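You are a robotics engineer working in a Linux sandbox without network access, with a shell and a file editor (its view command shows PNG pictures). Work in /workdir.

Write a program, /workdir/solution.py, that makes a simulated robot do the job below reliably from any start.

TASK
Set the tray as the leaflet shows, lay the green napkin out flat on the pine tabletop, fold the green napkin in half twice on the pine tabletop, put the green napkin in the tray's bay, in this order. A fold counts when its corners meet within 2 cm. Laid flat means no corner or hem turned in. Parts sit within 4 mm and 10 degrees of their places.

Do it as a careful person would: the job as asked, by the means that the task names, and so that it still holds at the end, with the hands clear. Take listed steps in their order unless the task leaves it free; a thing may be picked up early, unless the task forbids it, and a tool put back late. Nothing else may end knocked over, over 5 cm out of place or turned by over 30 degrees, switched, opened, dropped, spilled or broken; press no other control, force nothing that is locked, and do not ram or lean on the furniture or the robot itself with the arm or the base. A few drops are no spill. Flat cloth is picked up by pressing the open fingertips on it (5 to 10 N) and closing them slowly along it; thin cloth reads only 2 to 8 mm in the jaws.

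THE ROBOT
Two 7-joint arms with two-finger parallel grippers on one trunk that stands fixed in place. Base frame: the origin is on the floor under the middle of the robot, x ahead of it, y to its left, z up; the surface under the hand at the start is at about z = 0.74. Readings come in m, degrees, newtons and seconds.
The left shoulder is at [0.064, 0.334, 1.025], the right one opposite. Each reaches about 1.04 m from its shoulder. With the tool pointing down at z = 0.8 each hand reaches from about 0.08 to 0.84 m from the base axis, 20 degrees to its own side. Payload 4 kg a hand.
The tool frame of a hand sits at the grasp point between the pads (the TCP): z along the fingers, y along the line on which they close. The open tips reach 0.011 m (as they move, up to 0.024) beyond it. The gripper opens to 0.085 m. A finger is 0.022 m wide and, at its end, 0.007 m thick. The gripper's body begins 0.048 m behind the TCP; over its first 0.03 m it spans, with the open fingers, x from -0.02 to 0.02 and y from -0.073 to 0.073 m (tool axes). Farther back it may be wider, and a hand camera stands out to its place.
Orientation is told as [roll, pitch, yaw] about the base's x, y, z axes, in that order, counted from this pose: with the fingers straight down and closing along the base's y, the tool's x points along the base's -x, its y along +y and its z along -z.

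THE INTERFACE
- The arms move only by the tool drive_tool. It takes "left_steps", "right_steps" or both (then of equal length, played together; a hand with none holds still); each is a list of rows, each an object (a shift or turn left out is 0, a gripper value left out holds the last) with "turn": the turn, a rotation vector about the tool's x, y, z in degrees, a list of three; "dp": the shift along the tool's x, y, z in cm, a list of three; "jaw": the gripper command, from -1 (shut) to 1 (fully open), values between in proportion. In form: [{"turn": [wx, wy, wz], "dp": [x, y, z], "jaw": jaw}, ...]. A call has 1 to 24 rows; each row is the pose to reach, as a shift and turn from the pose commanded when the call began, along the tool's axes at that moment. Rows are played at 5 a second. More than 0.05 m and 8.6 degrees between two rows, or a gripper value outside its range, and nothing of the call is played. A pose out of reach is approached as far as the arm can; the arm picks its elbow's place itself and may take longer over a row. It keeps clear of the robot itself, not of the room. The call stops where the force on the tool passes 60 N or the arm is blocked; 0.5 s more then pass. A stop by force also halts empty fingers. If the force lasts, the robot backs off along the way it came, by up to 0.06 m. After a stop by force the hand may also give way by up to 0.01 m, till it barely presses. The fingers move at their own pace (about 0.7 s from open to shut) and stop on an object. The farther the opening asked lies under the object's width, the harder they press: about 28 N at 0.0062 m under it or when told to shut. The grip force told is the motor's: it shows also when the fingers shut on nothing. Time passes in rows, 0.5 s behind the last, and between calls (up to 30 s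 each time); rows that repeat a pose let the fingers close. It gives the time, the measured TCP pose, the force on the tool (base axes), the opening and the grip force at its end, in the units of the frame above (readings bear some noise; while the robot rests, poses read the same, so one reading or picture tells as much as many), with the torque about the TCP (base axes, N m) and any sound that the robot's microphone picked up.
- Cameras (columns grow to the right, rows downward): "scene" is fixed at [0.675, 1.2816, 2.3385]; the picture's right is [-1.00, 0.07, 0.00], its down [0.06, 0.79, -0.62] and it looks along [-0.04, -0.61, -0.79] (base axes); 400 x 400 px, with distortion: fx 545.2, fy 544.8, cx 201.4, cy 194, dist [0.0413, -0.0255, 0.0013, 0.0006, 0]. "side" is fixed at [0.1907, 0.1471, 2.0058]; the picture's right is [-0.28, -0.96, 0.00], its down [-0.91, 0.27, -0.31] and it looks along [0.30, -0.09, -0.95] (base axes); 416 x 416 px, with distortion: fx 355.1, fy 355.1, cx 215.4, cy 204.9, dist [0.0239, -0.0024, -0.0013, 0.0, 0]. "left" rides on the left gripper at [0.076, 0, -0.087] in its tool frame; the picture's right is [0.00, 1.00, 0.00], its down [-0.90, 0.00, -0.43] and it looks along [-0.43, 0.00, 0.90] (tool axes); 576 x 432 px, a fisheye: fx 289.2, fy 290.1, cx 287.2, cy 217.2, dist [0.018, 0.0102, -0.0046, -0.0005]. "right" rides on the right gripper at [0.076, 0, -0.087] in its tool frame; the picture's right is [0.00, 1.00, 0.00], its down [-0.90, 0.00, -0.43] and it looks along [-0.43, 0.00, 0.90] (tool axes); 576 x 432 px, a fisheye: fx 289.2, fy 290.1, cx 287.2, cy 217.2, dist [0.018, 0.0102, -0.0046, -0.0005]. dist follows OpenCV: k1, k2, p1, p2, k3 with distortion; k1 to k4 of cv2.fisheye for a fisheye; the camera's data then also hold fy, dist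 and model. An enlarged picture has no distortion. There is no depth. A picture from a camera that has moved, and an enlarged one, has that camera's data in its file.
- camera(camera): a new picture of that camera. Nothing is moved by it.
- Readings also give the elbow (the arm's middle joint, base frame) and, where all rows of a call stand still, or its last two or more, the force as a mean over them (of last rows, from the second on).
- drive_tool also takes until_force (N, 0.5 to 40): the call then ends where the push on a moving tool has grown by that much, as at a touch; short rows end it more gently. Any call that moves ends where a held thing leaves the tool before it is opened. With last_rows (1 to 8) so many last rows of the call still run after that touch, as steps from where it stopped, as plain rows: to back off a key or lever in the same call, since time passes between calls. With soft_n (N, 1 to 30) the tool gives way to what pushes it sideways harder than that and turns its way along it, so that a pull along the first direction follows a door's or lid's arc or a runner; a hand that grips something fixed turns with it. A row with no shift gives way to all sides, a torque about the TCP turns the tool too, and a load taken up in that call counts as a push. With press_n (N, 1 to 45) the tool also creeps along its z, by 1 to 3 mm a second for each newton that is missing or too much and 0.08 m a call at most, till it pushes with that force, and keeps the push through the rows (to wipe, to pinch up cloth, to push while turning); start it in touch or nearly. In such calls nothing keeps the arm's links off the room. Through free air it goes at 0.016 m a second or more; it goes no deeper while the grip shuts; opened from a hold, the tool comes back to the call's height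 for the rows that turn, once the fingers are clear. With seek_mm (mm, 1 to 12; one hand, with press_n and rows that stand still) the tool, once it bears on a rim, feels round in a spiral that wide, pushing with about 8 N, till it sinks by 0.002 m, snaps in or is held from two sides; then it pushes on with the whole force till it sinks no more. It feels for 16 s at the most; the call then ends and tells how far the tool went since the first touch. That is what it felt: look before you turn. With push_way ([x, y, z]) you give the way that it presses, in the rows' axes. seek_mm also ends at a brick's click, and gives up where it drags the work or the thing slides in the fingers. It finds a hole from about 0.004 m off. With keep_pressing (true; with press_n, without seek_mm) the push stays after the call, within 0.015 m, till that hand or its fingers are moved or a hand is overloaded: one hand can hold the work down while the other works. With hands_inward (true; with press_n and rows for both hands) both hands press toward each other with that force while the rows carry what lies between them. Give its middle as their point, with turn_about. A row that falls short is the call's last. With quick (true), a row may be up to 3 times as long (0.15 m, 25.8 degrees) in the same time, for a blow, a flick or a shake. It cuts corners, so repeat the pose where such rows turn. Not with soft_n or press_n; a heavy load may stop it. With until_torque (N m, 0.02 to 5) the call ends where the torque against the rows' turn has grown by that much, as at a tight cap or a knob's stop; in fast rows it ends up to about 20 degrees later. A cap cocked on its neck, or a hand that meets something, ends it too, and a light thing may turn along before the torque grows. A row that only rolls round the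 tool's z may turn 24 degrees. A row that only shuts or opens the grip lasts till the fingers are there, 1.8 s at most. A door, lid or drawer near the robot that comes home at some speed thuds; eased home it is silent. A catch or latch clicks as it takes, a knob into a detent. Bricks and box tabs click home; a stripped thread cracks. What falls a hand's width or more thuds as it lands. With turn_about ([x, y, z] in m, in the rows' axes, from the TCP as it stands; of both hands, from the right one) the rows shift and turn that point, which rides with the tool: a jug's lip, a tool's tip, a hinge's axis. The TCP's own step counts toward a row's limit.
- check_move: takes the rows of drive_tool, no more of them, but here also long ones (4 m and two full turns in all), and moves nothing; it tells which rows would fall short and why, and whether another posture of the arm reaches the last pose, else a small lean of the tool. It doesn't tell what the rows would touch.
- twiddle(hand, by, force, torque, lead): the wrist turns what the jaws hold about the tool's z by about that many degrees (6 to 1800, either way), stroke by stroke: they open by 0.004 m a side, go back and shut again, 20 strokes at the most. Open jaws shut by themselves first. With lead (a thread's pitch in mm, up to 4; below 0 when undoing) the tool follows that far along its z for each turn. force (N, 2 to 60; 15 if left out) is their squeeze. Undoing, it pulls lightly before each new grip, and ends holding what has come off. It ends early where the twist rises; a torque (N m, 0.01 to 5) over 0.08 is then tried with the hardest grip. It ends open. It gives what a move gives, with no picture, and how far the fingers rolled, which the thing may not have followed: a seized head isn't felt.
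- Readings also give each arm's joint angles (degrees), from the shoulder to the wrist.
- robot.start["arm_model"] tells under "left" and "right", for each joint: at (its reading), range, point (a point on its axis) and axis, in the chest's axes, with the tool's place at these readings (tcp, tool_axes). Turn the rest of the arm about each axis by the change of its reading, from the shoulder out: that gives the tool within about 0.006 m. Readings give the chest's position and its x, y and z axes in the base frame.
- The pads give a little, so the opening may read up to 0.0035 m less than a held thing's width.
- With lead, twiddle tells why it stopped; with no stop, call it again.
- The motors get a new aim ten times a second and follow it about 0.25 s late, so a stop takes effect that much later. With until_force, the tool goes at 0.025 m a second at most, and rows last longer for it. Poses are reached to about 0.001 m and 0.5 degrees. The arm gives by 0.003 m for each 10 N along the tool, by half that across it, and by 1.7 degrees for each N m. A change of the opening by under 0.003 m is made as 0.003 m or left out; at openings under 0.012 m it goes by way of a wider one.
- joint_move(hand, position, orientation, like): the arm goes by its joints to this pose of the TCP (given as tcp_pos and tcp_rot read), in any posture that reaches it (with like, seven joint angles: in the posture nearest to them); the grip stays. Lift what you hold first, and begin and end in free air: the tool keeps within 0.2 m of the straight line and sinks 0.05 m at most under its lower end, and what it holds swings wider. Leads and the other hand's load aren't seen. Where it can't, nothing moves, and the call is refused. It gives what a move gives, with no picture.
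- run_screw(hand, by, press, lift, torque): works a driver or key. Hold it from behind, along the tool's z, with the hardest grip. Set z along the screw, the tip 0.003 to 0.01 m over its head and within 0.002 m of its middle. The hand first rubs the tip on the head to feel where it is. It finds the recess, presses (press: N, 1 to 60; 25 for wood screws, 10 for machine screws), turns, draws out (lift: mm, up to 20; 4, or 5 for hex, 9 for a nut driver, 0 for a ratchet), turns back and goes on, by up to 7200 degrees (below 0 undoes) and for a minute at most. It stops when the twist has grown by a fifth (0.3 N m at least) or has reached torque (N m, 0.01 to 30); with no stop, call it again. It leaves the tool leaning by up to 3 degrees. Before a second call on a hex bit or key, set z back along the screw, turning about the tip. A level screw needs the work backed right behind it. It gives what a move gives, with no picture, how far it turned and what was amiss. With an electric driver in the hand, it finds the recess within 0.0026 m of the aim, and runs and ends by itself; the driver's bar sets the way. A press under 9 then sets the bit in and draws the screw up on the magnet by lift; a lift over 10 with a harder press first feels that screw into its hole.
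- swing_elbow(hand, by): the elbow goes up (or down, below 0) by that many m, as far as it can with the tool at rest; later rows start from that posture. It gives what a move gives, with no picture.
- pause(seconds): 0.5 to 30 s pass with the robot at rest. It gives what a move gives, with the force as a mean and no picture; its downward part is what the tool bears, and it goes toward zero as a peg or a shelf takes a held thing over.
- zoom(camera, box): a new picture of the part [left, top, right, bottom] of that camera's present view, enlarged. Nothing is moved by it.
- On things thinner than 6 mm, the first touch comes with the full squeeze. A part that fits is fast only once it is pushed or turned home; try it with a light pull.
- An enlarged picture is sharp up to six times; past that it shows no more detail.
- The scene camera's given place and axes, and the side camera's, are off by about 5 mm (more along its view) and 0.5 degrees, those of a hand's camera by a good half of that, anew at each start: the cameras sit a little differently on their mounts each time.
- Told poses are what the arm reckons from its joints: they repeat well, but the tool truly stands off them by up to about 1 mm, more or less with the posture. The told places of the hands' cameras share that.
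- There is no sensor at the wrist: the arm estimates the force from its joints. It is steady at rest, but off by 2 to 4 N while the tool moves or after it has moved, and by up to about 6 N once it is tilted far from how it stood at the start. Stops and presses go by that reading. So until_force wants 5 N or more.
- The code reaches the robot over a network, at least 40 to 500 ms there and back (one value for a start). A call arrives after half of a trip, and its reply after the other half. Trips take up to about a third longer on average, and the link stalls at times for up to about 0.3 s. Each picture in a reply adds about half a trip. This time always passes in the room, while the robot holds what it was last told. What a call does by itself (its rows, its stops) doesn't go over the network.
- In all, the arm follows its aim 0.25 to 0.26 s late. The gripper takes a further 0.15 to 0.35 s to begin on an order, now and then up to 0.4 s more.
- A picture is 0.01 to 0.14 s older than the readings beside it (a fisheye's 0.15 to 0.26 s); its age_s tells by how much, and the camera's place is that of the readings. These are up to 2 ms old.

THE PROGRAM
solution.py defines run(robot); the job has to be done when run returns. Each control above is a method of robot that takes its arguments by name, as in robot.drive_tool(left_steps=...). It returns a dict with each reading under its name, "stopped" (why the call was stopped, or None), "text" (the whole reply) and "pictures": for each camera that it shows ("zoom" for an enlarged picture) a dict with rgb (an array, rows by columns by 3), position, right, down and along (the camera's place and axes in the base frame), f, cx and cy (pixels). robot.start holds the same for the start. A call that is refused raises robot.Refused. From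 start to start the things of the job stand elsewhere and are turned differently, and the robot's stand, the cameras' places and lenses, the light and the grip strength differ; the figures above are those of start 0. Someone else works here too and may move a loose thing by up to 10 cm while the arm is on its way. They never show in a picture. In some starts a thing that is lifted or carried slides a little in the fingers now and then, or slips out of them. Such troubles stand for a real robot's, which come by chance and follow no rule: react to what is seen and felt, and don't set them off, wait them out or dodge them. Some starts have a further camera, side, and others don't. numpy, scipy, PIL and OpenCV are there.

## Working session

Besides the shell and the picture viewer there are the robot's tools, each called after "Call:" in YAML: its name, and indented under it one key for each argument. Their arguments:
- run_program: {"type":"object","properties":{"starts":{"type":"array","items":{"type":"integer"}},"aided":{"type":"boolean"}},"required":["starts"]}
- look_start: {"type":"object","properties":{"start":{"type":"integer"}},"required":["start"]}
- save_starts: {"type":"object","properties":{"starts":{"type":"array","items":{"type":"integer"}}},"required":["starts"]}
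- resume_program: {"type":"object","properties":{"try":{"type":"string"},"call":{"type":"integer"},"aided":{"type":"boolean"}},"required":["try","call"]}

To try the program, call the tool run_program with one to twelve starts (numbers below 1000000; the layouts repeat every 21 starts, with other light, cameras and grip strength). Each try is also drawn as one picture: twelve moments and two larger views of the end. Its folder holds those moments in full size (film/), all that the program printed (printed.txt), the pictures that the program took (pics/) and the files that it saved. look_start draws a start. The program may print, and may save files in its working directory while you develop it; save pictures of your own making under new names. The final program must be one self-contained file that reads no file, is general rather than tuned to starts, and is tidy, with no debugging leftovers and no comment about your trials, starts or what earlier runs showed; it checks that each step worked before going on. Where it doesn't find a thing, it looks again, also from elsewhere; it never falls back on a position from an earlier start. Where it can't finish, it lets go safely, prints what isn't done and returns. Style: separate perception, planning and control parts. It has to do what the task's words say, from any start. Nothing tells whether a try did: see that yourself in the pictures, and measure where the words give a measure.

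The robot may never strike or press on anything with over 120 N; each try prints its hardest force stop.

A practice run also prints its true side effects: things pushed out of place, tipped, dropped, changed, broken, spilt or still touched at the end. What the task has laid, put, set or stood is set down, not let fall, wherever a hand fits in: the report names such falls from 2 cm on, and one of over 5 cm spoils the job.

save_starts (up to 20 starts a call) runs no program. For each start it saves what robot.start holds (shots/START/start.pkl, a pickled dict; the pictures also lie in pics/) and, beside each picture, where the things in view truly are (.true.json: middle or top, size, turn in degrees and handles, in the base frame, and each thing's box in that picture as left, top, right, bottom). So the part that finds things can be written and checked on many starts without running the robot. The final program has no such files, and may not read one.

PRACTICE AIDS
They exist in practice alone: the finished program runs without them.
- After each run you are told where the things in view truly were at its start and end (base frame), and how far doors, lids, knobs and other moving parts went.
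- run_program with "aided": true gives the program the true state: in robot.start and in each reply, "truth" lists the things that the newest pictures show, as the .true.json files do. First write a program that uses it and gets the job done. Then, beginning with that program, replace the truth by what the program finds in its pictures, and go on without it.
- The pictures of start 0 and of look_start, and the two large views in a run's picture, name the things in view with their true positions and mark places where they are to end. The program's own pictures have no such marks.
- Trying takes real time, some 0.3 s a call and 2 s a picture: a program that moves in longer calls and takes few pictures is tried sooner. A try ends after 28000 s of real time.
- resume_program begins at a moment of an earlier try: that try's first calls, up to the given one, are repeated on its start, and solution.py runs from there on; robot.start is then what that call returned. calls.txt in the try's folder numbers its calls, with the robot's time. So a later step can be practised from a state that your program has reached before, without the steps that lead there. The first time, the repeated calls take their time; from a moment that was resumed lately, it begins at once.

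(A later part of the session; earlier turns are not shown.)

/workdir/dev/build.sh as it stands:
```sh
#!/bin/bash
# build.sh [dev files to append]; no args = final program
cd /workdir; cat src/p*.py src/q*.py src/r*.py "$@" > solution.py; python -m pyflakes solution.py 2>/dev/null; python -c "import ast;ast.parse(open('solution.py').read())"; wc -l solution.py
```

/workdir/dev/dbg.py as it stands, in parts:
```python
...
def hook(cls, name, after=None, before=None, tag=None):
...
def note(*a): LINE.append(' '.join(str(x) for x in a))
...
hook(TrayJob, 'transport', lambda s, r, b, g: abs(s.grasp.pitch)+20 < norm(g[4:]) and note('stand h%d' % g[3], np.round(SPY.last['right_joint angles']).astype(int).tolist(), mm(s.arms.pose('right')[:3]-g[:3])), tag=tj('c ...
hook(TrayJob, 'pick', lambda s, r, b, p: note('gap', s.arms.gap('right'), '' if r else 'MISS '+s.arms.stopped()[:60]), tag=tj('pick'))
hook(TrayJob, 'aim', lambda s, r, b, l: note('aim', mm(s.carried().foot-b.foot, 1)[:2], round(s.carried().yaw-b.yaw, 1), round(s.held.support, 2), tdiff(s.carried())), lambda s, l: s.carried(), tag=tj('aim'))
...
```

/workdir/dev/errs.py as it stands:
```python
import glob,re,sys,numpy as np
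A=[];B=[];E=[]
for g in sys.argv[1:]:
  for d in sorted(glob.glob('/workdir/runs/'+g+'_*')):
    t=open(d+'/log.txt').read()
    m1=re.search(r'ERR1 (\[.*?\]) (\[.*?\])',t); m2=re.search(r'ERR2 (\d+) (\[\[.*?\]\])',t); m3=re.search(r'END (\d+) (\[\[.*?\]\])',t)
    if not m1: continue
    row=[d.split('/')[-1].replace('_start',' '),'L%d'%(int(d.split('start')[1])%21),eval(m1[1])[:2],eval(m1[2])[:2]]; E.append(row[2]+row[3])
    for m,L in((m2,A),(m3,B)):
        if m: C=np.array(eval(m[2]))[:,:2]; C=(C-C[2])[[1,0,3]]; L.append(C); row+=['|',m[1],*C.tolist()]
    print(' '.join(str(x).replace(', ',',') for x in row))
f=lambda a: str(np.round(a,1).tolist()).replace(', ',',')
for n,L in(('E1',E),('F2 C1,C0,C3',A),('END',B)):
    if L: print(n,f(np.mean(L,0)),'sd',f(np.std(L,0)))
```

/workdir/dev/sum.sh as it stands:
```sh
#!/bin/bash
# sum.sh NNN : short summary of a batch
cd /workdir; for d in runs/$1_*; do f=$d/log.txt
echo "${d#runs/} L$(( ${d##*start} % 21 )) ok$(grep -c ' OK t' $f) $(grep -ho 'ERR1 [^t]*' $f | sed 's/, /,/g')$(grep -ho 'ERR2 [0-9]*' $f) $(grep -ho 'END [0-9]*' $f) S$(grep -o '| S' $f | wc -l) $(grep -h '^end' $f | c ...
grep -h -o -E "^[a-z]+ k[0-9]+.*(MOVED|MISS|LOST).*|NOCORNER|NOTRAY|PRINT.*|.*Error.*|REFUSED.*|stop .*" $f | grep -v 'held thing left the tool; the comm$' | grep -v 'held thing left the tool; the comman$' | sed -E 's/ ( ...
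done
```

View /workdir/runs/042_start2107/film.png

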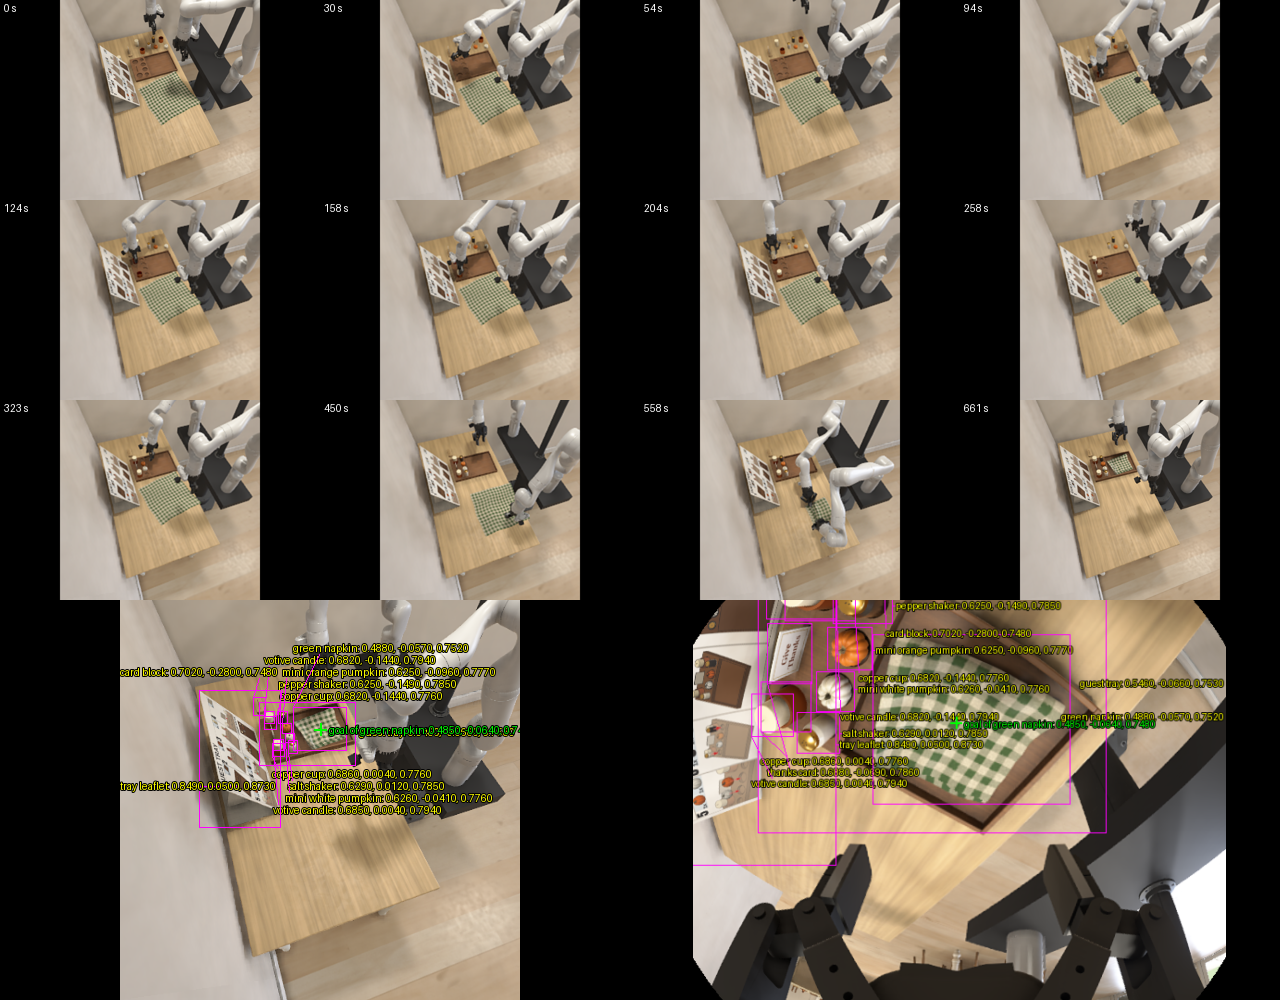

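```bash
cd /workdir; python - <<'EOF'
s=open('dev/dbg.py').read()
s=s.replace("hook(TrayJob, 'pick',","hook(TrayJob, 'fetch', None, lambda s, p: note('FETCH'))\nhook(TrayJob, 'pick',",1)
open('dev/dbg.py','w').write(s)
EOF
dev/build.sh dev/dbg.py dev/cl.py
```

```text
2092 solution.py
```

Call:
run_program:
  starts: [2104,2108,2110,2111,2114,2115,2116,2117,2118,2119,2120,2128]
  aided: true

```text
start 2104: the program ran to its end; ended at 665 s after 357 calls; force stops 0; side effects: none; picture: runs/043_start2104/film.png
truly, at the start (base frame, m): copper cup middle [0.613, -0.301, 0.76], turned -59.0 degrees; copper cup middle [0.857, -0.32, 0.76], turned -33.0 degrees; salt shaker middle [0.444, -0.464, 0.769], turned 171.0 degrees; pepper shaker middle [0.366, -0.33, 0.769], turned 50.0 degrees; mini white pumpkin middle [0.547, -0.476, 0.76], turned -44.0 degrees; mini orange pumpkin middle [0.486, -0.309, 0.761], turned -113.0 degrees; thanks card middle [0.756, -0.336, 0.776], turned -69.0 degrees; votive candle middle [0.707, -0.45, 0.774], turned -124.0 degrees; votive candle middle [0.622, -0.435, 0.774], turned -94.0 degrees; green napkin middle [0.51, 0.252, 0.74], its own corners [[0.333, 0.439, 0.741], [0.328, 0.085, 0.741], [0.678, 0.073, 0.741], [0.684, 0.426, 0.741]], 100% lying open; pine tabletop top [0.64, 0.05, 0.74], turned -90.0 degrees; tray's bay top [0.484, -0.12, 0.748], turned -90.0 degrees; guest tray middle [0.545, -0.12, 0.753], turned -90.0 degrees; card block middle [0.756, -0.336, 0.748], turned -69.0 degrees; tray leaflet middle [0.841, 0.002, 0.873], turned -91.0 degrees
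truly, at the end (base frame, m): copper cup middle [0.682, -0.047, 0.776], turned -58.0 degrees; copper cup middle [0.684, -0.194, 0.776], turned -34.0 degrees; salt shaker middle [0.625, -0.04, 0.785], turned 59.0 degrees; pepper shaker middle [0.625, -0.2, 0.785], turned 50.0 degrees; mini white pumpkin middle [0.628, -0.094, 0.776], turned -92.0 degrees; mini orange pumpkin middle [0.624, -0.147, 0.777], turned -90.0 degrees; thanks card middle [0.687, -0.121, 0.786], turned -90.0 degrees; votive candle middle [0.683, -0.194, 0.794], turned -123.0 degrees; votive candle middle [0.683, -0.047, 0.794], turned -94.0 degrees; green napkin middle [0.485, -0.124, 0.752], its own corners [[0.394, -0.044, 0.752], [0.409, -0.043, 0.75], [0.403, -0.044, 0.749], [0.405, -0.043, 0.752]], 25% lying open; pine tabletop top [0.64, 0.05, 0.74], turned -90.0 degrees; tray's bay top [0.484, -0.12, 0.748], turned -90.0 degrees; guest tray middle [0.545, -0.12, 0.753], turned -90.0 degrees; tray leaflet middle [0.841, 0.002, 0.873], turned -91.0 degrees; card block middle [0.756, -0.336, 0.748], turned -69.0 degrees

start 2108: the program ran to its end; ended at 452 s after 212 calls; force stops 0; side effects: none; picture: runs/043_start2108/film.png
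truly, at the start (base frame, m): copper cup middle [0.456, -0.463, 0.76], turned 3.0 degrees; copper cup middle [0.443, -0.585, 0.76], turned 118.0 degrees; salt shaker middle [0.392, -0.513, 0.769], turned -170.0 degrees; pepper shaker middle [0.395, -0.378, 0.769], turned 76.0 degrees; mini white pumpkin middle [0.674, -0.585, 0.76], turned -112.0 degrees; mini orange pumpkin middle [0.477, -0.396, 0.761], turned -92.0 degrees; thanks card middle [0.758, -0.47, 0.776], turned -112.0 degrees; votive candle middle [0.84, -0.532, 0.774], turned 131.0 degrees; votive candle middle [0.58, -0.418, 0.774], turned -136.0 degrees; green napkin middle [0.551, 0.112, 0.74], its own corners [[0.465, 0.354, 0.741], [0.347, 0.034, 0.695], [0.631, -0.104, 0.763], [0.778, 0.198, 0.741]], 100% lying open; pine tabletop top [0.69, -0.05, 0.74], turned -90.0 degrees; tray's bay top [0.534, -0.22, 0.748], turned -90.0 degrees; guest tray middle [0.595, -0.22, 0.753], turned -90.0 degrees
truly, at the end (base frame, m): copper cup middle [0.733, -0.293, 0.776], turned 3.0 degrees; copper cup middle [0.733, -0.147, 0.776], turned 106.0 degrees; salt shaker middle [0.675, -0.14, 0.785], turned -169.0 degrees; pepper shaker middle [0.675, -0.3, 0.785], turned 76.0 degrees; mini white pumpkin middle [0.676, -0.192, 0.776], turned -89.0 degrees; mini orange pumpkin middle [0.676, -0.248, 0.777], turned -91.0 degrees; thanks card middle [0.737, -0.22, 0.786], turned -90.0 degrees; votive candle middle [0.733, -0.294, 0.794], turned 132.0 degrees; votive candle middle [0.733, -0.148, 0.794], turned -135.0 degrees; green napkin middle [0.536, 0.284, 0.74], its own corners [[0.355, 0.463, 0.738], [0.362, 0.112, 0.74], [0.707, 0.112, 0.741], [0.702, 0.462, 0.741]], 100% lying open; pine tabletop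 top [0.69, -0.05, 0.74], turned -90.0 degrees; tray's bay top [0.534, -0.22, 0.748], turned -90.0 degrees; guest tray middle [0.595, -0.22, 0.753], turned -90.0 degrees; tray leaflet middle [0.893, -0.151, 0.873], turned -90.0 degrees

start 2110: the program ran to its end; ended at 708 s after 333 calls; force stops 0; side effects: none; picture: runs/043_start2110/film.png
truly, at the start (base frame, m): copper cup middle [0.397, -0.332, 0.76], turned 167.0 degrees; copper cup middle [0.792, -0.293, 0.76], turned 160.0 degrees; salt shaker middle [0.331, -0.376, 0.769], turned 50.0 degrees; pepper shaker middle [0.354, -0.221, 0.769], turned -115.0 degrees; mini white pumpkin middle [0.669, -0.36, 0.76], turned -26.0 degrees; mini orange pumpkin middle [0.487, -0.212, 0.761], turned -82.0 degrees; thanks card middle [0.692, -0.256, 0.776], turned -82.0 degrees; votive candle middle [0.567, -0.215, 0.774], turned -94.0 degrees; votive candle middle [0.424, -0.267, 0.774], turned -180.0 degrees; green napkin middle [0.455, 0.392, 0.74], its own corners [[0.33, 0.617, 0.741], [0.246, 0.276, 0.719], [0.573, 0.177, 0.741], [0.667, 0.518, 0.741]], 100% lying open; pine tabletop top [0.59, 0.15, 0.74], turned -90.0 degrees; tray's bay top [0.434, -0.02, 0.748], turned -90.0 degrees; guest tray middle [0.495, -0.02, 0.753], turned -90.0 degrees; card block middle [0.692, -0.256, 0.748], turned -82.0 degrees; tray leaflet middle [0.793, 0.101, 0.873], turned -91.0 degrees
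truly, at the end (base frame, m): copper cup middle [0.633, 0.054, 0.776], turned 166.0 degrees; copper cup middle [0.634, -0.094, 0.776], turned 161.0 degrees; salt shaker middle [0.576, 0.06, 0.785], turned 50.0 degrees; pepper shaker middle [0.576, -0.101, 0.785], turned -115.0 degrees; mini white pumpkin middle [0.576, 0.007, 0.776], turned -89.0 degrees; mini orange pumpkin middle [0.575, -0.048, 0.777], turned -91.0 degrees; thanks card middle [0.637, -0.02, 0.786], turned -90.0 degrees; votive candle middle [0.634, -0.093, 0.794], turned -94.0 degrees; votive candle middle [0.634, 0.054, 0.794], turned -180.0 degrees; green napkin middle [0.441, -0.021, 0.753], its own corners [[0.352, 0.06, 0.754], [0.356, 0.041, 0.75], [0.352, 0.054, 0.753], [0.357, 0.047, 0.753]], 25% lying open; pine tabletop top [0.59, 0.15, 0.74], turned -90.0 degrees; tray's bay top [0.434, -0.02, 0.748], turned -90.0 degrees; guest tray middle [0.495, -0.02, 0.753], turned -90.0 degrees; card block middle [0.692, -0.256, 0.748], turned -82.0 degrees; tray leaflet middle [0.793, 0.101, 0.873], turned -91.0 degrees

start 2111: the program ran to its end; ended at 661 s after 324 calls; force stops 0; side effects: none; picture: runs/043_start2111/film.png
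truly, at the start (base frame, m): copper cup middle [0.535, -0.531, 0.76], turned -39.0 degrees; copper cup middle [0.641, -0.357, 0.76], turned -1.0 degrees; salt shaker middle [0.421, -0.343, 0.769], turned -52.0 degrees; pepper shaker middle [0.401, -0.451, 0.769], turned -128.0 degrees; mini white pumpkin middle [0.751, -0.452, 0.76], turned 46.0 degrees; mini orange pumpkin middle [0.506, -0.343, 0.761], turned -93.0 degrees; thanks card middle [0.841, -0.331, 0.776], turned -127.0 degrees; votive candle middle [0.58, -0.35, 0.774], turned -103.0 degrees; votive candle middle [0.644, -0.45, 0.774], turned 24.0 degrees; green napkin middle [0.579, 0.16, 0.74], its own corners [[0.396, 0.34, 0.741], [0.402, -0.013, 0.741], [0.752, -0.014, 0.741], [0.748, 0.338, 0.741]], 100% lying open; pine tabletop top [0.69, 0.0, 0.74], turned -90.0 degrees; tray's bay top [0.534, -0.17, 0.748], turned -90.0 degrees; guest tray middle [0.595, -0.17, 0.753], turned -90.0 degrees
truly, at the end (base frame, m): copper cup middle [0.733, -0.097, 0.776], turned -39.0 degrees; copper cup middle [0.734, -0.245, 0.776], turned -1.0 degrees; salt shaker middle [0.676, -0.09, 0.785], turned -52.0 degrees; pepper shaker middle [0.675, -0.251, 0.785], turned -128.0 degrees; mini white pumpkin middle [0.675, -0.143, 0.776], turned -89.0 degrees; mini orange pumpkin middle [0.675, -0.198, 0.777], turned -90.0 degrees; thanks card middle [0.737, -0.17, 0.786], turned -90.0 degrees; votive candle middle [0.734, -0.098, 0.794], turned -102.0 degrees; votive candle middle [0.734, -0.244, 0.794], turned 24.0 degrees; green napkin middle [0.546, -0.172, 0.754], its own corners [[0.456, -0.1, 0.751], [0.463, -0.1, 0.75], [0.451, -0.096, 0.749], [0.464, -0.11, 0.753]], 27% lying open; pine tabletop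 top [0.69, 0.0, 0.74], turned -90.0 degrees; tray's bay top [0.534, -0.17, 0.748], turned -90.0 degrees; guest tray middle [0.595, -0.17, 0.753], turned -90.0 degrees; tray leaflet middle [0.899, -0.05, 0.873], turned -90.0 degrees

start 2114: the program ran to its end; ended at 634 s after 325 calls; force stops 0; side effects: none; picture: runs/043_start2114/film.png
truly, at the start (base frame, m): copper cup middle [0.823, -0.339, 0.76], turned 17.0 degrees; copper cup middle [0.668, -0.323, 0.76], turned -154.0 degrees; salt shaker middle [0.458, -0.374, 0.769], turned 165.0 degrees; pepper shaker middle [0.538, -0.406, 0.769], turned 18.0 degrees; mini white pumpkin middle [0.583, -0.314, 0.76], turned -145.0 degrees; mini orange pumpkin middle [0.517, -0.301, 0.761], turned -81.0 degrees; thanks card middle [0.749, -0.302, 0.776], turned -96.0 degrees; votive candle middle [0.462, -0.507, 0.774], turned 23.0 degrees; votive candle middle [0.672, -0.415, 0.774], turned 179.0 degrees; green napkin middle [0.616, 0.219, 0.74], its own corners [[0.488, 0.442, 0.741], [0.399, 0.1, 0.741], [0.737, 0.006, 0.741], [0.826, 0.347, 0.741]], 100% lying open; pine tabletop top [0.69, 0.05, 0.74], turned -90.0 degrees; tray's bay top [0.534, -0.12, 0.748], turned -90.0 degrees; card block middle [0.749, -0.302, 0.748], turned -96.0 degrees; guest tray middle [0.595, -0.12, 0.753], turned -90.0 degrees; tray leaflet middle [0.893, -0.025, 0.873], turned -91.0 degrees
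truly, at the end (base frame, m): copper cup middle [0.733, -0.194, 0.776], turned 16.0 degrees; copper cup middle [0.733, -0.046, 0.776], turned 173.0 degrees; salt shaker middle [0.676, -0.04, 0.785], turned -174.0 degrees; pepper shaker middle [0.675, -0.2, 0.785], turned 18.0 degrees; mini white pumpkin middle [0.674, -0.093, 0.776], turned -88.0 degrees; mini orange pumpkin middle [0.675, -0.147, 0.777], turned -90.0 degrees; thanks card middle [0.738, -0.12, 0.786], turned -90.0 degrees; votive candle middle [0.734, -0.046, 0.794], turned 19.0 degrees; votive candle middle [0.733, -0.194, 0.794], turned 179.0 degrees; green napkin middle [0.542, -0.12, 0.753], its own corners [[0.452, -0.043, 0.752], [0.459, -0.048, 0.75], [0.456, -0.043, 0.75], [0.462, -0.051, 0.754]], 25% lying open; pine tabletop top [0.69, 0.05, 0.74], turned -90.0 degrees; tray's bay top [0.534, -0.12, 0.748], turned -90.0 degrees; guest tray middle [0.595, -0.12, 0.753], turned -90.0 degrees; card block middle [0.749, -0.302, 0.748], turned -96.0 degrees; tray leaflet middle [0.893, -0.025, 0.873], turned -91.0 degrees

start 2115: the program ran to its end; ended at 664 s after 342 calls; force stops 0; side effects: none; picture: runs/043_start2115/film.png
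truly, at the start (base frame, m): copper cup middle [0.393, -0.366, 0.76], turned 88.0 degrees; copper cup middle [0.576, -0.309, 0.76], turned 65.0 degrees; salt shaker middle [0.407, -0.25, 0.769], turned -78.0 degrees; pepper shaker middle [0.601, -0.432, 0.769], turned -162.0 degrees; mini white pumpkin middle [0.467, -0.413, 0.76], turned -144.0 degrees; mini orange pumpkin middle [0.499, -0.248, 0.761], turned -95.0 degrees; thanks card middle [0.749, -0.31, 0.776], turned -109.0 degrees; votive candle middle [0.862, -0.257, 0.774], turned -27.0 degrees; votive candle middle [0.738, -0.436, 0.774], turned -114.0 degrees; green napkin middle [0.552, 0.317, 0.74], its own corners [[0.379, 0.506, 0.741], [0.366, 0.153, 0.741], [0.717, 0.134, 0.741], [0.729, 0.487, 0.741]], 100% lying open; pine tabletop top [0.64, 0.1, 0.74], turned -90.0 degrees; tray's bay top [0.484, -0.07, 0.748], turned -90.0 degrees; guest tray middle [0.545, -0.07, 0.753], turned -90.0 degrees; tray leaflet middle [0.849, 0.05, 0.873], turned -90.0 degrees; card block middle [0.749, -0.31, 0.748], turned -109.0 degrees
truly, at the end (base frame, m): copper cup middle [0.683, 0.004, 0.776], turned 177.0 degrees; copper cup middle [0.684, -0.144, 0.776], turned 66.0 degrees; salt shaker middle [0.625, 0.01, 0.785], turned -77.0 degrees; pepper shaker middle [0.626, -0.151, 0.785], turned -159.0 degrees; mini white pumpkin middle [0.625, -0.043, 0.776], turned -89.0 degrees; mini orange pumpkin middle [0.626, -0.099, 0.777], turned -91.0 degrees; thanks card middle [0.687, -0.07, 0.786], turned -91.0 degrees; votive candle middle [0.684, -0.143, 0.794], turned -27.0 degrees; votive candle middle [0.682, 0.004, 0.794], turned -113.0 degrees; green napkin middle [0.483, -0.081, 0.752], its own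 corners [[0.398, -0.002, 0.752], [0.402, 0.001, 0.751], [0.398, 0.005, 0.751], [0.405, -0.006, 0.753]], 26% lying open; pine tabletop top [0.64, 0.1, 0.74], turned -90.0 degrees; tray's bay top [0.484, -0.07, 0.748], turned -90.0 degrees; guest tray middle [0.545, -0.07, 0.753], turned -90.0 degrees; card block middle [0.749, -0.31, 0.748], turned -109.0 degrees; tray leaflet middle [0.849, 0.05, 0.873], turned -90.0 degrees

start 2116: the program ran to its end; ended at 657 s after 336 calls; force stops 0; side effects: none; picture: runs/043_start2116/film.png
truly, at the start (base frame, m): copper cup middle [0.711, -0.301, 0.76], turned -128.0 degrees; copper cup middle [0.346, -0.412, 0.76], turned -74.0 degrees; salt shaker middle [0.569, -0.274, 0.769], turned 119.0 degrees; pepper shaker middle [0.33, -0.316, 0.769], turned 64.0 degrees; mini white pumpkin middle [0.612, -0.423, 0.76], turned -25.0 degrees; mini orange pumpkin middle [0.409, -0.23, 0.761], turned -112.0 degrees; thanks card middle [0.646, -0.284, 0.776], turned -90.0 degrees; votive candle middle [0.466, -0.306, 0.774], turned 120.0 degrees; votive candle middle [0.453, -0.43, 0.774], turned 77.0 degrees; green napkin middle [0.483, 0.231, 0.741], its own corners [[0.341, 0.444, 0.741], [0.275, 0.097, 0.741], [0.617, 0.045, 0.77], [0.684, 0.372, 0.741]], 100% lying open; pine tabletop top [0.59, 0.1, 0.74], turned -90.0 degrees; tray's bay top [0.434, -0.07, 0.748], turned -90.0 degrees; card block middle [0.646, -0.284, 0.748], turned -90.0 degrees; guest tray middle [0.495, -0.07, 0.753], turned -90.0 degrees; tray leaflet middle [0.799, 0.05, 0.873], turned -90.0 degrees
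truly, at the end (base frame, m): copper cup middle [0.633, -0.144, 0.776], turned -128.0 degrees; copper cup middle [0.633, 0.003, 0.776], turned -74.0 degrees; salt shaker middle [0.576, 0.01, 0.785], turned 119.0 degrees; pepper shaker middle [0.576, -0.151, 0.785], turned 63.0 degrees; mini white pumpkin middle [0.578, -0.044, 0.776], turned -84.0 degrees; mini orange pumpkin middle [0.574, -0.097, 0.777], turned -90.0 degrees; thanks card middle [0.637, -0.071, 0.786], turned -90.0 degrees; votive candle middle [0.634, -0.143, 0.794], turned 118.0 degrees; votive candle middle [0.633, 0.003, 0.794], turned 79.0 degrees; green napkin middle [0.441, -0.07, 0.753], its own corners [[0.353, 0.008, 0.752], [0.359, -0.004, 0.75], [0.352, 0.002, 0.751], [0.361, 0.0, 0.753]], 25% lying open; pine tabletop top [0.59, 0.1, 0.74], turned -90.0 degrees; tray's bay top [0.434, -0.07, 0.748], turned -90.0 degrees; guest tray middle [0.495, -0.07, 0.753], turned -90.0 degrees; card block middle [0.645, -0.284, 0.748], turned -90.0 degrees; tray leaflet middle [0.799, 0.05, 0.873], turned -90.0 degrees

start 2117: the program ran to its end; ended at 661 s after 323 calls; force stops 0; side effects: none; picture: runs/043_start2117/film.png
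truly, at the start (base frame, m): copper cup middle [0.58, -0.318, 0.76], turned -48.0 degrees; copper cup middle [0.535, -0.409, 0.76], turned 91.0 degrees; salt shaker middle [0.496, -0.314, 0.769], turned -69.0 degrees; pepper shaker middle [0.403, -0.427, 0.769], turned 131.0 degrees; mini white pumpkin middle [0.776, -0.304, 0.76], turned 150.0 degrees; mini orange pumpkin middle [0.569, -0.244, 0.761], turned -74.0 degrees; thanks card middle [0.696, -0.29, 0.776], turned -114.0 degrees; votive candle middle [0.864, -0.253, 0.774], turned -70.0 degrees; votive candle middle [0.394, -0.342, 0.774], turned 41.0 degrees; green napkin middle [0.488, 0.291, 0.74], its own corners [[0.295, 0.435, 0.707], [0.345, 0.089, 0.741], [0.689, 0.152, 0.741], [0.62, 0.498, 0.741]], 100% lying open; pine tabletop top [0.64, 0.1, 0.74], turned -90.0 degrees; tray's bay top [0.484, -0.07, 0.748], turned -90.0 degrees; card block middle [0.696, -0.29, 0.748], turned -114.0 degrees; guest tray middle [0.545, -0.07, 0.753], turned -90.0 degrees; tray leaflet middle [0.849, 0.05, 0.873], turned -90.0 degrees
truly, at the end (base frame, m): copper cup middle [0.683, -0.144, 0.776], turned -67.0 degrees; copper cup middle [0.683, 0.004, 0.776], turned 90.0 degrees; salt shaker middle [0.625, 0.01, 0.785], turned -69.0 degrees; pepper shaker middle [0.625, -0.15, 0.785], turned 131.0 degrees; mini white pumpkin middle [0.625, -0.043, 0.776], turned -90.0 degrees; mini orange pumpkin middle [0.624, -0.097, 0.777], turned -90.0 degrees; thanks card middle [0.687, -0.07, 0.786], turned -90.0 degrees; votive candle middle [0.683, -0.144, 0.794], turned -70.0 degrees; votive candle middle [0.684, 0.004, 0.794], turned -9.0 degrees; green napkin middle [0.489, -0.074, 0.754], its own corners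 [[0.403, 0.008, 0.75], [0.405, -0.009, 0.75], [0.402, 0.004, 0.75], [0.408, -0.006, 0.753]], 26% lying open; pine tabletop top [0.64, 0.1, 0.74], turned -90.0 degrees; tray's bay top [0.484, -0.07, 0.748], turned -90.0 degrees; guest tray middle [0.545, -0.07, 0.753], turned -90.0 degrees; card block middle [0.695, -0.289, 0.748], turned -114.0 degrees; tray leaflet middle [0.849, 0.05, 0.873], turned -90.0 degrees

start 2118: the program ran to its end; ended at 657 s after 323 calls; force stops 0; side effects: none; picture: runs/043_start2118/film.png
truly, at the start (base frame, m): copper cup middle [0.638, -0.241, 0.76], turned -69.0 degrees; copper cup middle [0.703, -0.387, 0.76], turned 73.0 degrees; salt shaker middle [0.474, -0.324, 0.769], turned 88.0 degrees; pepper shaker middle [0.625, -0.308, 0.769], turned 128.0 degrees; mini white pumpkin middle [0.602, -0.414, 0.76], turned 115.0 degrees; mini orange pumpkin middle [0.524, -0.243, 0.761], turned -82.0 degrees; thanks card middle [0.806, -0.31, 0.776], turned -88.0 degrees; votive candle middle [0.884, -0.233, 0.774], turned 67.0 degrees; votive candle middle [0.528, -0.447, 0.774], turned -59.0 degrees; green napkin middle [0.617, 0.315, 0.74], its own corners [[0.391, 0.433, 0.73], [0.5, 0.098, 0.741], [0.835, 0.201, 0.741], [0.725, 0.536, 0.741]], 100% lying open; pine tabletop top [0.74, 0.1, 0.74], turned -90.0 degrees; tray's bay top [0.584, -0.07, 0.748], turned -90.0 degrees; card block middle [0.806, -0.31, 0.748], turned -88.0 degrees; guest tray middle [0.645, -0.07, 0.753], turned -90.0 degrees
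truly, at the end (base frame, m): copper cup middle [0.783, 0.004, 0.776], turned -88.0 degrees; copper cup middle [0.783, -0.144, 0.776], turned 73.0 degrees; salt shaker middle [0.726, 0.011, 0.785], turned 68.0 degrees; pepper shaker middle [0.726, -0.151, 0.785], turned 128.0 degrees; mini white pumpkin middle [0.726, -0.042, 0.776], turned -89.0 degrees; mini orange pumpkin middle [0.724, -0.098, 0.777], turned -91.0 degrees; thanks card middle [0.787, -0.07, 0.786], turned -90.0 degrees; votive candle middle [0.783, -0.144, 0.794], turned 67.0 degrees; votive candle middle [0.783, 0.004, 0.794], turned 21.0 degrees; green napkin middle [0.581, -0.069, 0.752], its own corners [[0.492, 0.007, 0.752], [0.498, -0.001, 0.75], [0.494, 0.006, 0.75], [0.495, -0.006, 0.754]], 26% lying open; pine tabletop top [0.74, 0.1, 0.74], turned -90.0 degrees; tray's bay top [0.584, -0.07, 0.748], turned -90.0 degrees; guest tray middle [0.645, -0.07, 0.753], turned -90.0 degrees; card block middle [0.806, -0.31, 0.748], turned -88.0 degrees; tray leaflet middle [0.949, 0.05, 0.873], turned -90.0 degrees

start 2119: the program ran to its end; ended at 683 s after 335 calls; force stops 0; side effects: none; picture: runs/043_start2119/film.png
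truly, at the start (base frame, m): copper cup middle [0.791, -0.226, 0.76], turned 154.0 degrees; copper cup middle [0.557, -0.357, 0.76], turned -96.0 degrees; salt shaker middle [0.382, -0.438, 0.769], turned -52.0 degrees; pepper shaker middle [0.405, -0.258, 0.769], turned 165.0 degrees; mini white pumpkin middle [0.456, -0.379, 0.76], turned -69.0 degrees; mini orange pumpkin middle [0.473, -0.301, 0.761], turned -79.0 degrees; thanks card middle [0.688, -0.255, 0.776], turned -51.0 degrees; votive candle middle [0.389, -0.314, 0.774], turned -90.0 degrees; votive candle middle [0.75, -0.395, 0.774], turned -143.0 degrees; green napkin middle [0.547, 0.24, 0.741], its own corners [[0.432, 0.469, 0.741], [0.324, 0.133, 0.741], [0.654, 0.045, 0.777], [0.764, 0.355, 0.741]], 100% lying open; pine tabletop top [0.64, 0.1, 0.74], turned -90.0 degrees; tray's bay top [0.484, -0.07, 0.748], turned -90.0 degrees; guest tray middle [0.545, -0.07, 0.753], turned -90.0 degrees; card block middle [0.688, -0.255, 0.748], turned -51.0 degrees; tray leaflet middle [0.842, 0.036, 0.873], turned -91.0 degrees
truly, at the end (base frame, m): copper cup middle [0.682, -0.144, 0.776], turned 156.0 degrees; copper cup middle [0.683, 0.004, 0.776], turned -96.0 degrees; salt shaker middle [0.626, 0.01, 0.785], turned -52.0 degrees; pepper shaker middle [0.625, -0.15, 0.785], turned 164.0 degrees; mini white pumpkin middle [0.626, -0.043, 0.776], turned -83.0 degrees; mini orange pumpkin middle [0.625, -0.098, 0.777], turned -90.0 degrees; thanks card middle [0.687, -0.07, 0.786], turned -90.0 degrees; votive candle middle [0.684, 0.004, 0.794], turned -140.0 degrees; votive candle middle [0.683, -0.144, 0.794], turned -143.0 degrees; green napkin middle [0.488, -0.072, 0.752], its own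 corners [[0.396, -0.006, 0.751], [0.403, -0.002, 0.75], [0.392, -0.001, 0.749], [0.397, -0.012, 0.752]], 27% lying open; pine tabletop top [0.64, 0.1, 0.74], turned -90.0 degrees; tray's bay top [0.484, -0.07, 0.748], turned -90.0 degrees; guest tray middle [0.545, -0.07, 0.753], turned -90.0 degrees; card block middle [0.688, -0.255, 0.748], turned -51.0 degrees; tray leaflet middle [0.842, 0.036, 0.873], turned -91.0 degrees

start 2120: the program ran to its end; ended at 655 s after 319 calls; force stops 0; side effects: none; picture: runs/043_start2120/film.png
truly, at the start (base frame, m): copper cup middle [0.573, -0.331, 0.76], turned 1.0 degrees; copper cup middle [0.757, -0.292, 0.76], turned -137.0 degrees; salt shaker middle [0.609, -0.273, 0.769], turned -99.0 degrees; pepper shaker middle [0.381, -0.467, 0.769], turned -22.0 degrees; mini white pumpkin middle [0.546, -0.43, 0.76], turned 47.0 degrees; mini orange pumpkin middle [0.444, -0.281, 0.761], turned -120.0 degrees; thanks card middle [0.668, -0.37, 0.776], turned -96.0 degrees; votive candle middle [0.453, -0.359, 0.774], turned 74.0 degrees; votive candle middle [0.379, -0.393, 0.774], turned -136.0 degrees; green napkin middle [0.499, 0.213, 0.74], its own corners [[0.297, 0.371, 0.735], [0.344, 0.021, 0.741], [0.692, 0.062, 0.741], [0.645, 0.411, 0.741]], 100% lying open; pine tabletop top [0.64, 0.05, 0.74], turned -90.0 degrees; tray's bay top [0.484, -0.12, 0.748], turned -90.0 degrees; card block middle [0.668, -0.37, 0.748], turned -96.0 degrees; guest tray middle [0.545, -0.12, 0.753], turned -90.0 degrees
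truly, at the end (base frame, m): copper cup middle [0.683, -0.046, 0.776], turned 1.0 degrees; copper cup middle [0.682, -0.195, 0.776], turned -137.0 degrees; salt shaker middle [0.625, -0.04, 0.785], turned -99.0 degrees; pepper shaker middle [0.625, -0.2, 0.785], turned -23.0 degrees; mini white pumpkin middle [0.625, -0.093, 0.776], turned -90.0 degrees; mini orange pumpkin middle [0.625, -0.148, 0.777], turned -90.0 degrees; thanks card middle [0.687, -0.121, 0.786], turned -90.0 degrees; votive candle middle [0.683, -0.194, 0.794], turned 74.0 degrees; votive candle middle [0.684, -0.047, 0.794], turned -136.0 degrees; green napkin middle [0.494, -0.121, 0.755], its own corners [[0.408, -0.052, 0.751], [0.413, -0.049, 0.75], [0.403, -0.047, 0.75], [0.411, -0.051, 0.752]], 26% lying open; pine tabletop top [0.64, 0.05, 0.74], turned -90.0 degrees; tray's bay top [0.484, -0.12, 0.748], turned -90.0 degrees; guest tray middle [0.545, -0.12, 0.753], turned -90.0 degrees; card block middle [0.668, -0.37, 0.748], turned -96.0 degrees; tray leaflet middle [0.84, 0.008, 0.873], turned -89.0 degrees

start 2128: the program ran to its end; ended at 794 s after 405 calls; force stops 0; side effects: none; picture: runs/043_start2128/film.png
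truly, at the start (base frame, m): copper cup middle [0.383, -0.336, 0.76], turned -115.0 degrees; copper cup middle [0.587, -0.254, 0.76], turned 168.0 degrees; salt shaker middle [0.515, -0.292, 0.769], turned 90.0 degrees; pepper shaker middle [0.453, -0.352, 0.769], turned -86.0 degrees; mini white pumpkin middle [0.367, -0.241, 0.76], turned 33.0 degrees; mini orange pumpkin middle [0.459, -0.267, 0.761], turned -92.0 degrees; thanks card middle [0.703, -0.28, 0.776], turned -91.0 degrees; votive candle middle [0.804, -0.21, 0.774], turned 124.0 degrees; votive candle middle [0.613, -0.352, 0.774], turned 24.0 degrees; green napkin middle [0.524, 0.246, 0.74], its own corners [[0.307, 0.384, 0.741], [0.387, 0.04, 0.748], [0.73, 0.112, 0.741], [0.651, 0.456, 0.741]], 100% lying open; pine tabletop top [0.64, 0.1, 0.74], turned -90.0 degrees; tray's bay top [0.484, -0.07, 0.748], turned -90.0 degrees; guest tray middle [0.545, -0.07, 0.753], turned -90.0 degrees; card block middle [0.703, -0.28, 0.748], turned -91.0 degrees
truly, at the end (base frame, m): copper cup middle [0.686, 0.004, 0.776], turned -43.0 degrees; copper cup middle [0.683, -0.143, 0.776], turned 164.0 degrees; salt shaker middle [0.629, 0.012, 0.785], turned 86.0 degrees; pepper shaker middle [0.625, -0.148, 0.785], turned -87.0 degrees; mini white pumpkin middle [0.626, -0.041, 0.776], turned -90.0 degrees; mini orange pumpkin middle [0.626, -0.096, 0.777], turned -96.0 degrees; thanks card middle [0.688, -0.071, 0.786], turned -92.0 degrees; votive candle middle [0.683, -0.143, 0.794], turned 143.0 degrees; votive candle middle [0.687, 0.003, 0.794], turned 27.0 degrees; green napkin middle [0.494, -0.075, 0.752], its own corners [[0.413, -0.006, 0.75], [0.415, 0.008, 0.753], [0.401, 0.008,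 0.753], [0.409, -0.005, 0.752]], 27% lying open; pine tabletop top [0.64, 0.1, 0.74], turned -90.0 degrees; tray's bay top [0.486, -0.064, 0.748], turned -92.0 degrees; guest tray middle [0.547, -0.065, 0.753], turned -92.0 degrees; card block middle [0.703, -0.28, 0.748], turned -91.0 degrees; tray leaflet middle [0.849, 0.05, 0.873], turned -90.0 degrees
```

```bash
cd /workdir; python dev/errs.py 043; dev/sum.sh 043 260 | grep -v '^043'; grep -E "^(lay_flat|first_fold)" runs/043_start2108/log.txt runs/043_start2128/log.txt | cut -d: -f2- | sed 's/, /,/g' | cut -c1-700; grep -h "^whitpum" runs/043_start211[69]/log.txt runs/043_start2104/log.txt | sed 's/, /,/g'| cut -c1-260; grep -h "^oranpum" runs/043_start2128/log.txt | sed 's/, /,/g'| cut -c1-260
```

```text
043 2104 L4 [-9,10] [6,0] | 16 [1,-6] [1,10] [3,-1] | 15 [6,2] [-9,0] [2,2]
043 2110 L10 [-5,-3] [-1,-16] | 20 [-16,1] [4,5] [-8,-4] | 20 [4,-13] [0,6] [5,-7]
043 2111 L11 [-3,-5] [8,-9] | 17 [-9,-8] [-8,4] [-16,-5] | 20 [13,-4] [5,-4] [14,-14]
043 2114 L14 [-5,0] [1,-7] | 13 [-7,-1] [0,10] [-7,-1] | 13 [3,-5] [-4,0] [6,-8]
043 2115 L15 [-4,4] [1,-4] | 14 [-5,-1] [-8,10] [-8,-2] | 13 [4,-4] [0,-8] [7,-12]
043 2116 L16 [-5,-1] [4,-10] | 16 [-9,-3] [5,4] [-3,-6] | 14 [7,-6] [1,7] [9,-2]
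043 2117 L17 [-1,-4] [-2,-15] | 17 [-15,2] [2,6] [-8,0] | 17 [3,-13] [1,4] [6,-10]
043 2118 L18 [-3,-3] [6,-7] | 13 [-7,-6] [3,4] [-9,-2] | 13 [4,-7] [-2,1] [1,-13]
043 2119 L19 [-1,1] [4,-4] | 11 [-6,-4] [-5,3] [-9,-4] | 12 [11,-1] [4,-5] [5,-11]
043 2120 L20 [-3,8] [6,-3] | 10 [-6,-5] [-7,5] [-6,-1] | 10 [10,-2] [5,-5] [8,-4]
043 2128 L7 [4,13] [2,-6] | 18 [-6,-3] [-18,2] [-12,5] | 19 [14,0] [12,-14] [8,-13]
E1 [-3.2,1.8,3.2,-7.4] sd [3.1,5.8,3.1,4.7]
F2 C1,C0,C3 [[-7.7,-3.1],[-2.8,5.7],[-7.5,-1.9]] sd [[4.5,3.0],[6.7,2.8],[4.6,2.8]]
END [[7.2,-4.8],[1.2,-1.6],[6.5,-8.4]] sd [[3.9,4.6],[5.2,6.0],[3.3,4.9]]
     saltsha k40 g..0/0  gap 0.0311  h24/40/50 LOST at [73,75,49] gap 0.0 [([-12,67,24],90)] T [-0.9,0.2] -0.0 seen 0.0 [-1,1] 0 set [166,4,14,'tilt',90] FAIL t307 n173
     saltsha k44 E8 search4 salts8,pepps8 g..22/0 top3.8 gap 0.0315  h65/45/65 E17 stand h121 [-9,70,-18,74,-39,82,140] [1,0,0] LOST at [-62,50,32] gap 0.0315 [([-63,50,61],3)] E43 T [0.1,0.2] 0.1 seen 0.0 [-1,1] 0 set [143,31,8] E57 FAIL t372 n207
     REFUSED 210 hem joint_move it found no way there; nothing moved
     PRINT Stopped because joint_move was refused: it found no way there; nothing moved. Not done: the first fold,the second fold,putting the napkin in the bay.
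     oranpum k35 g..0/5 MOVED FAIL t279 n147
     coppcup k14 g..0/0 MOVED FAIL t111 n53
     coppcup k14 g..10/30 MOVED FAIL t115 n54
     stop 81 carry votican stopped in row 7 (right hand): the held thing left the tool; the comma
     votican k19 g..-10/0  gap 0.0356  h24/48/81 LOST at [64,-179,25] gap 0.0008 [([260,-140,34],0),([65,-181,36],4)] T [0.1,1.2] -0.0 seen 0.11 [-2,1] 0 set [-121,215,20] FAIL t167 n89
     votican k27 g..20/20 MOVED FAIL t214 n114
     votican k29 g..20/20 MOVED gap 0.0356  h24/58/81 T [1.7,1.4] 0.2 aim [0.0,0.0] 0.0 1.0 [0,0,-1] z35.9 z35.9 T [0.1,0.7] 0.2 aim [1.4,2.9] 0.0 0.87 [2,3,0] z0.1 T [-1.8,-2.8] -0.5 seen 0.78 [1,1] 0 set [-1,-1,0] OK t265 n140
     NOCORNER
lay_flat k48 E70 | S [185,112] -27.5 [351,348] rag 37 ov [-98,51] | S [214,298] 2.8 [345,348] rag 13 ov [-23,-45] t425 n199
first_fold k50 | S [169,287] -0.5 [344,347] rag 11 ov [11,10] TROUBLE joint_move was refused: it found no way there; nothing moved
lay_flat k57 | S [206,246] 12.0 [348,349] rag 11 ov [11,-65] | S [204,349] -3.5 [326,347] rag 21 ov [-39,-18] | S [187,349] -0.5 [330,345] rag 20 ov [-11,-10] t492 n262
first_fold k60 | S [164,349] -1.0 [332,345] rag 18 ov [12,13] NOCORNER cnr -13 [1,6] hem [40.4,40.0] MISS lay_flat k63 | S [165,349] -1.0 [332,344] rag 18 ov [11,12] | S [208,352] -0.5 [334,342] rag 22 ov [-30,-29] t556 n291
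whitpum k30 look 0.89 [-2,0,0,-1] E35 E27 g60/0/-64  gap 0.038  h24/36/50 T [0.1,0.0] 0.2 aim [0.0,0.0] 0.0 0.92 [-6,0,0,-6,'tilt',4] z-0.8 T [1.1,-0.3] 0.1 seen 0.72 [2,0] 5 set [-4,1,0,-6] OK t268 n142
whitpum k34 look 0.87 [-1,1,0,-1] g20/0/-20  gap 0.0384  h24/37/50 T [0.2,0.2] 0.1 aim [0.0,0.4] 0.0 0.89 [-2,1,0,-1] z0.3 T [0.9,0.1] 0.3 seen 0.96 [0,0] 6 set [-2,0,0,-7] OK t301 n153
whitpum k30 look 0.88 [-1,1,0,-1] E39 g40/0/-45  gap 0.0374  h24/37/50 T [0.6,-0.0] -0.0 aim [0.2,0.8] 0.0 0.97 [-1,1,0,-1] z0.1 T [0.8,-0.1] 0.1 seen 0.9 [-1,0] 0 set [0,1,0,-1] OK t242 n135
oranpum k44 look 0.84 [-1,1,0,0] g-40/0/1  gap 0.0368  h24/42/50 T [0.4,-0.4] -0.3 aim [0.1,-0.1] 0.0 0.84 [-1,1,0,3] z-0.3 T [-0.4,0.5] -0.2 seen 0.84 [1,-2] -5 set [-1,2,0,4] OK t372 n201
```

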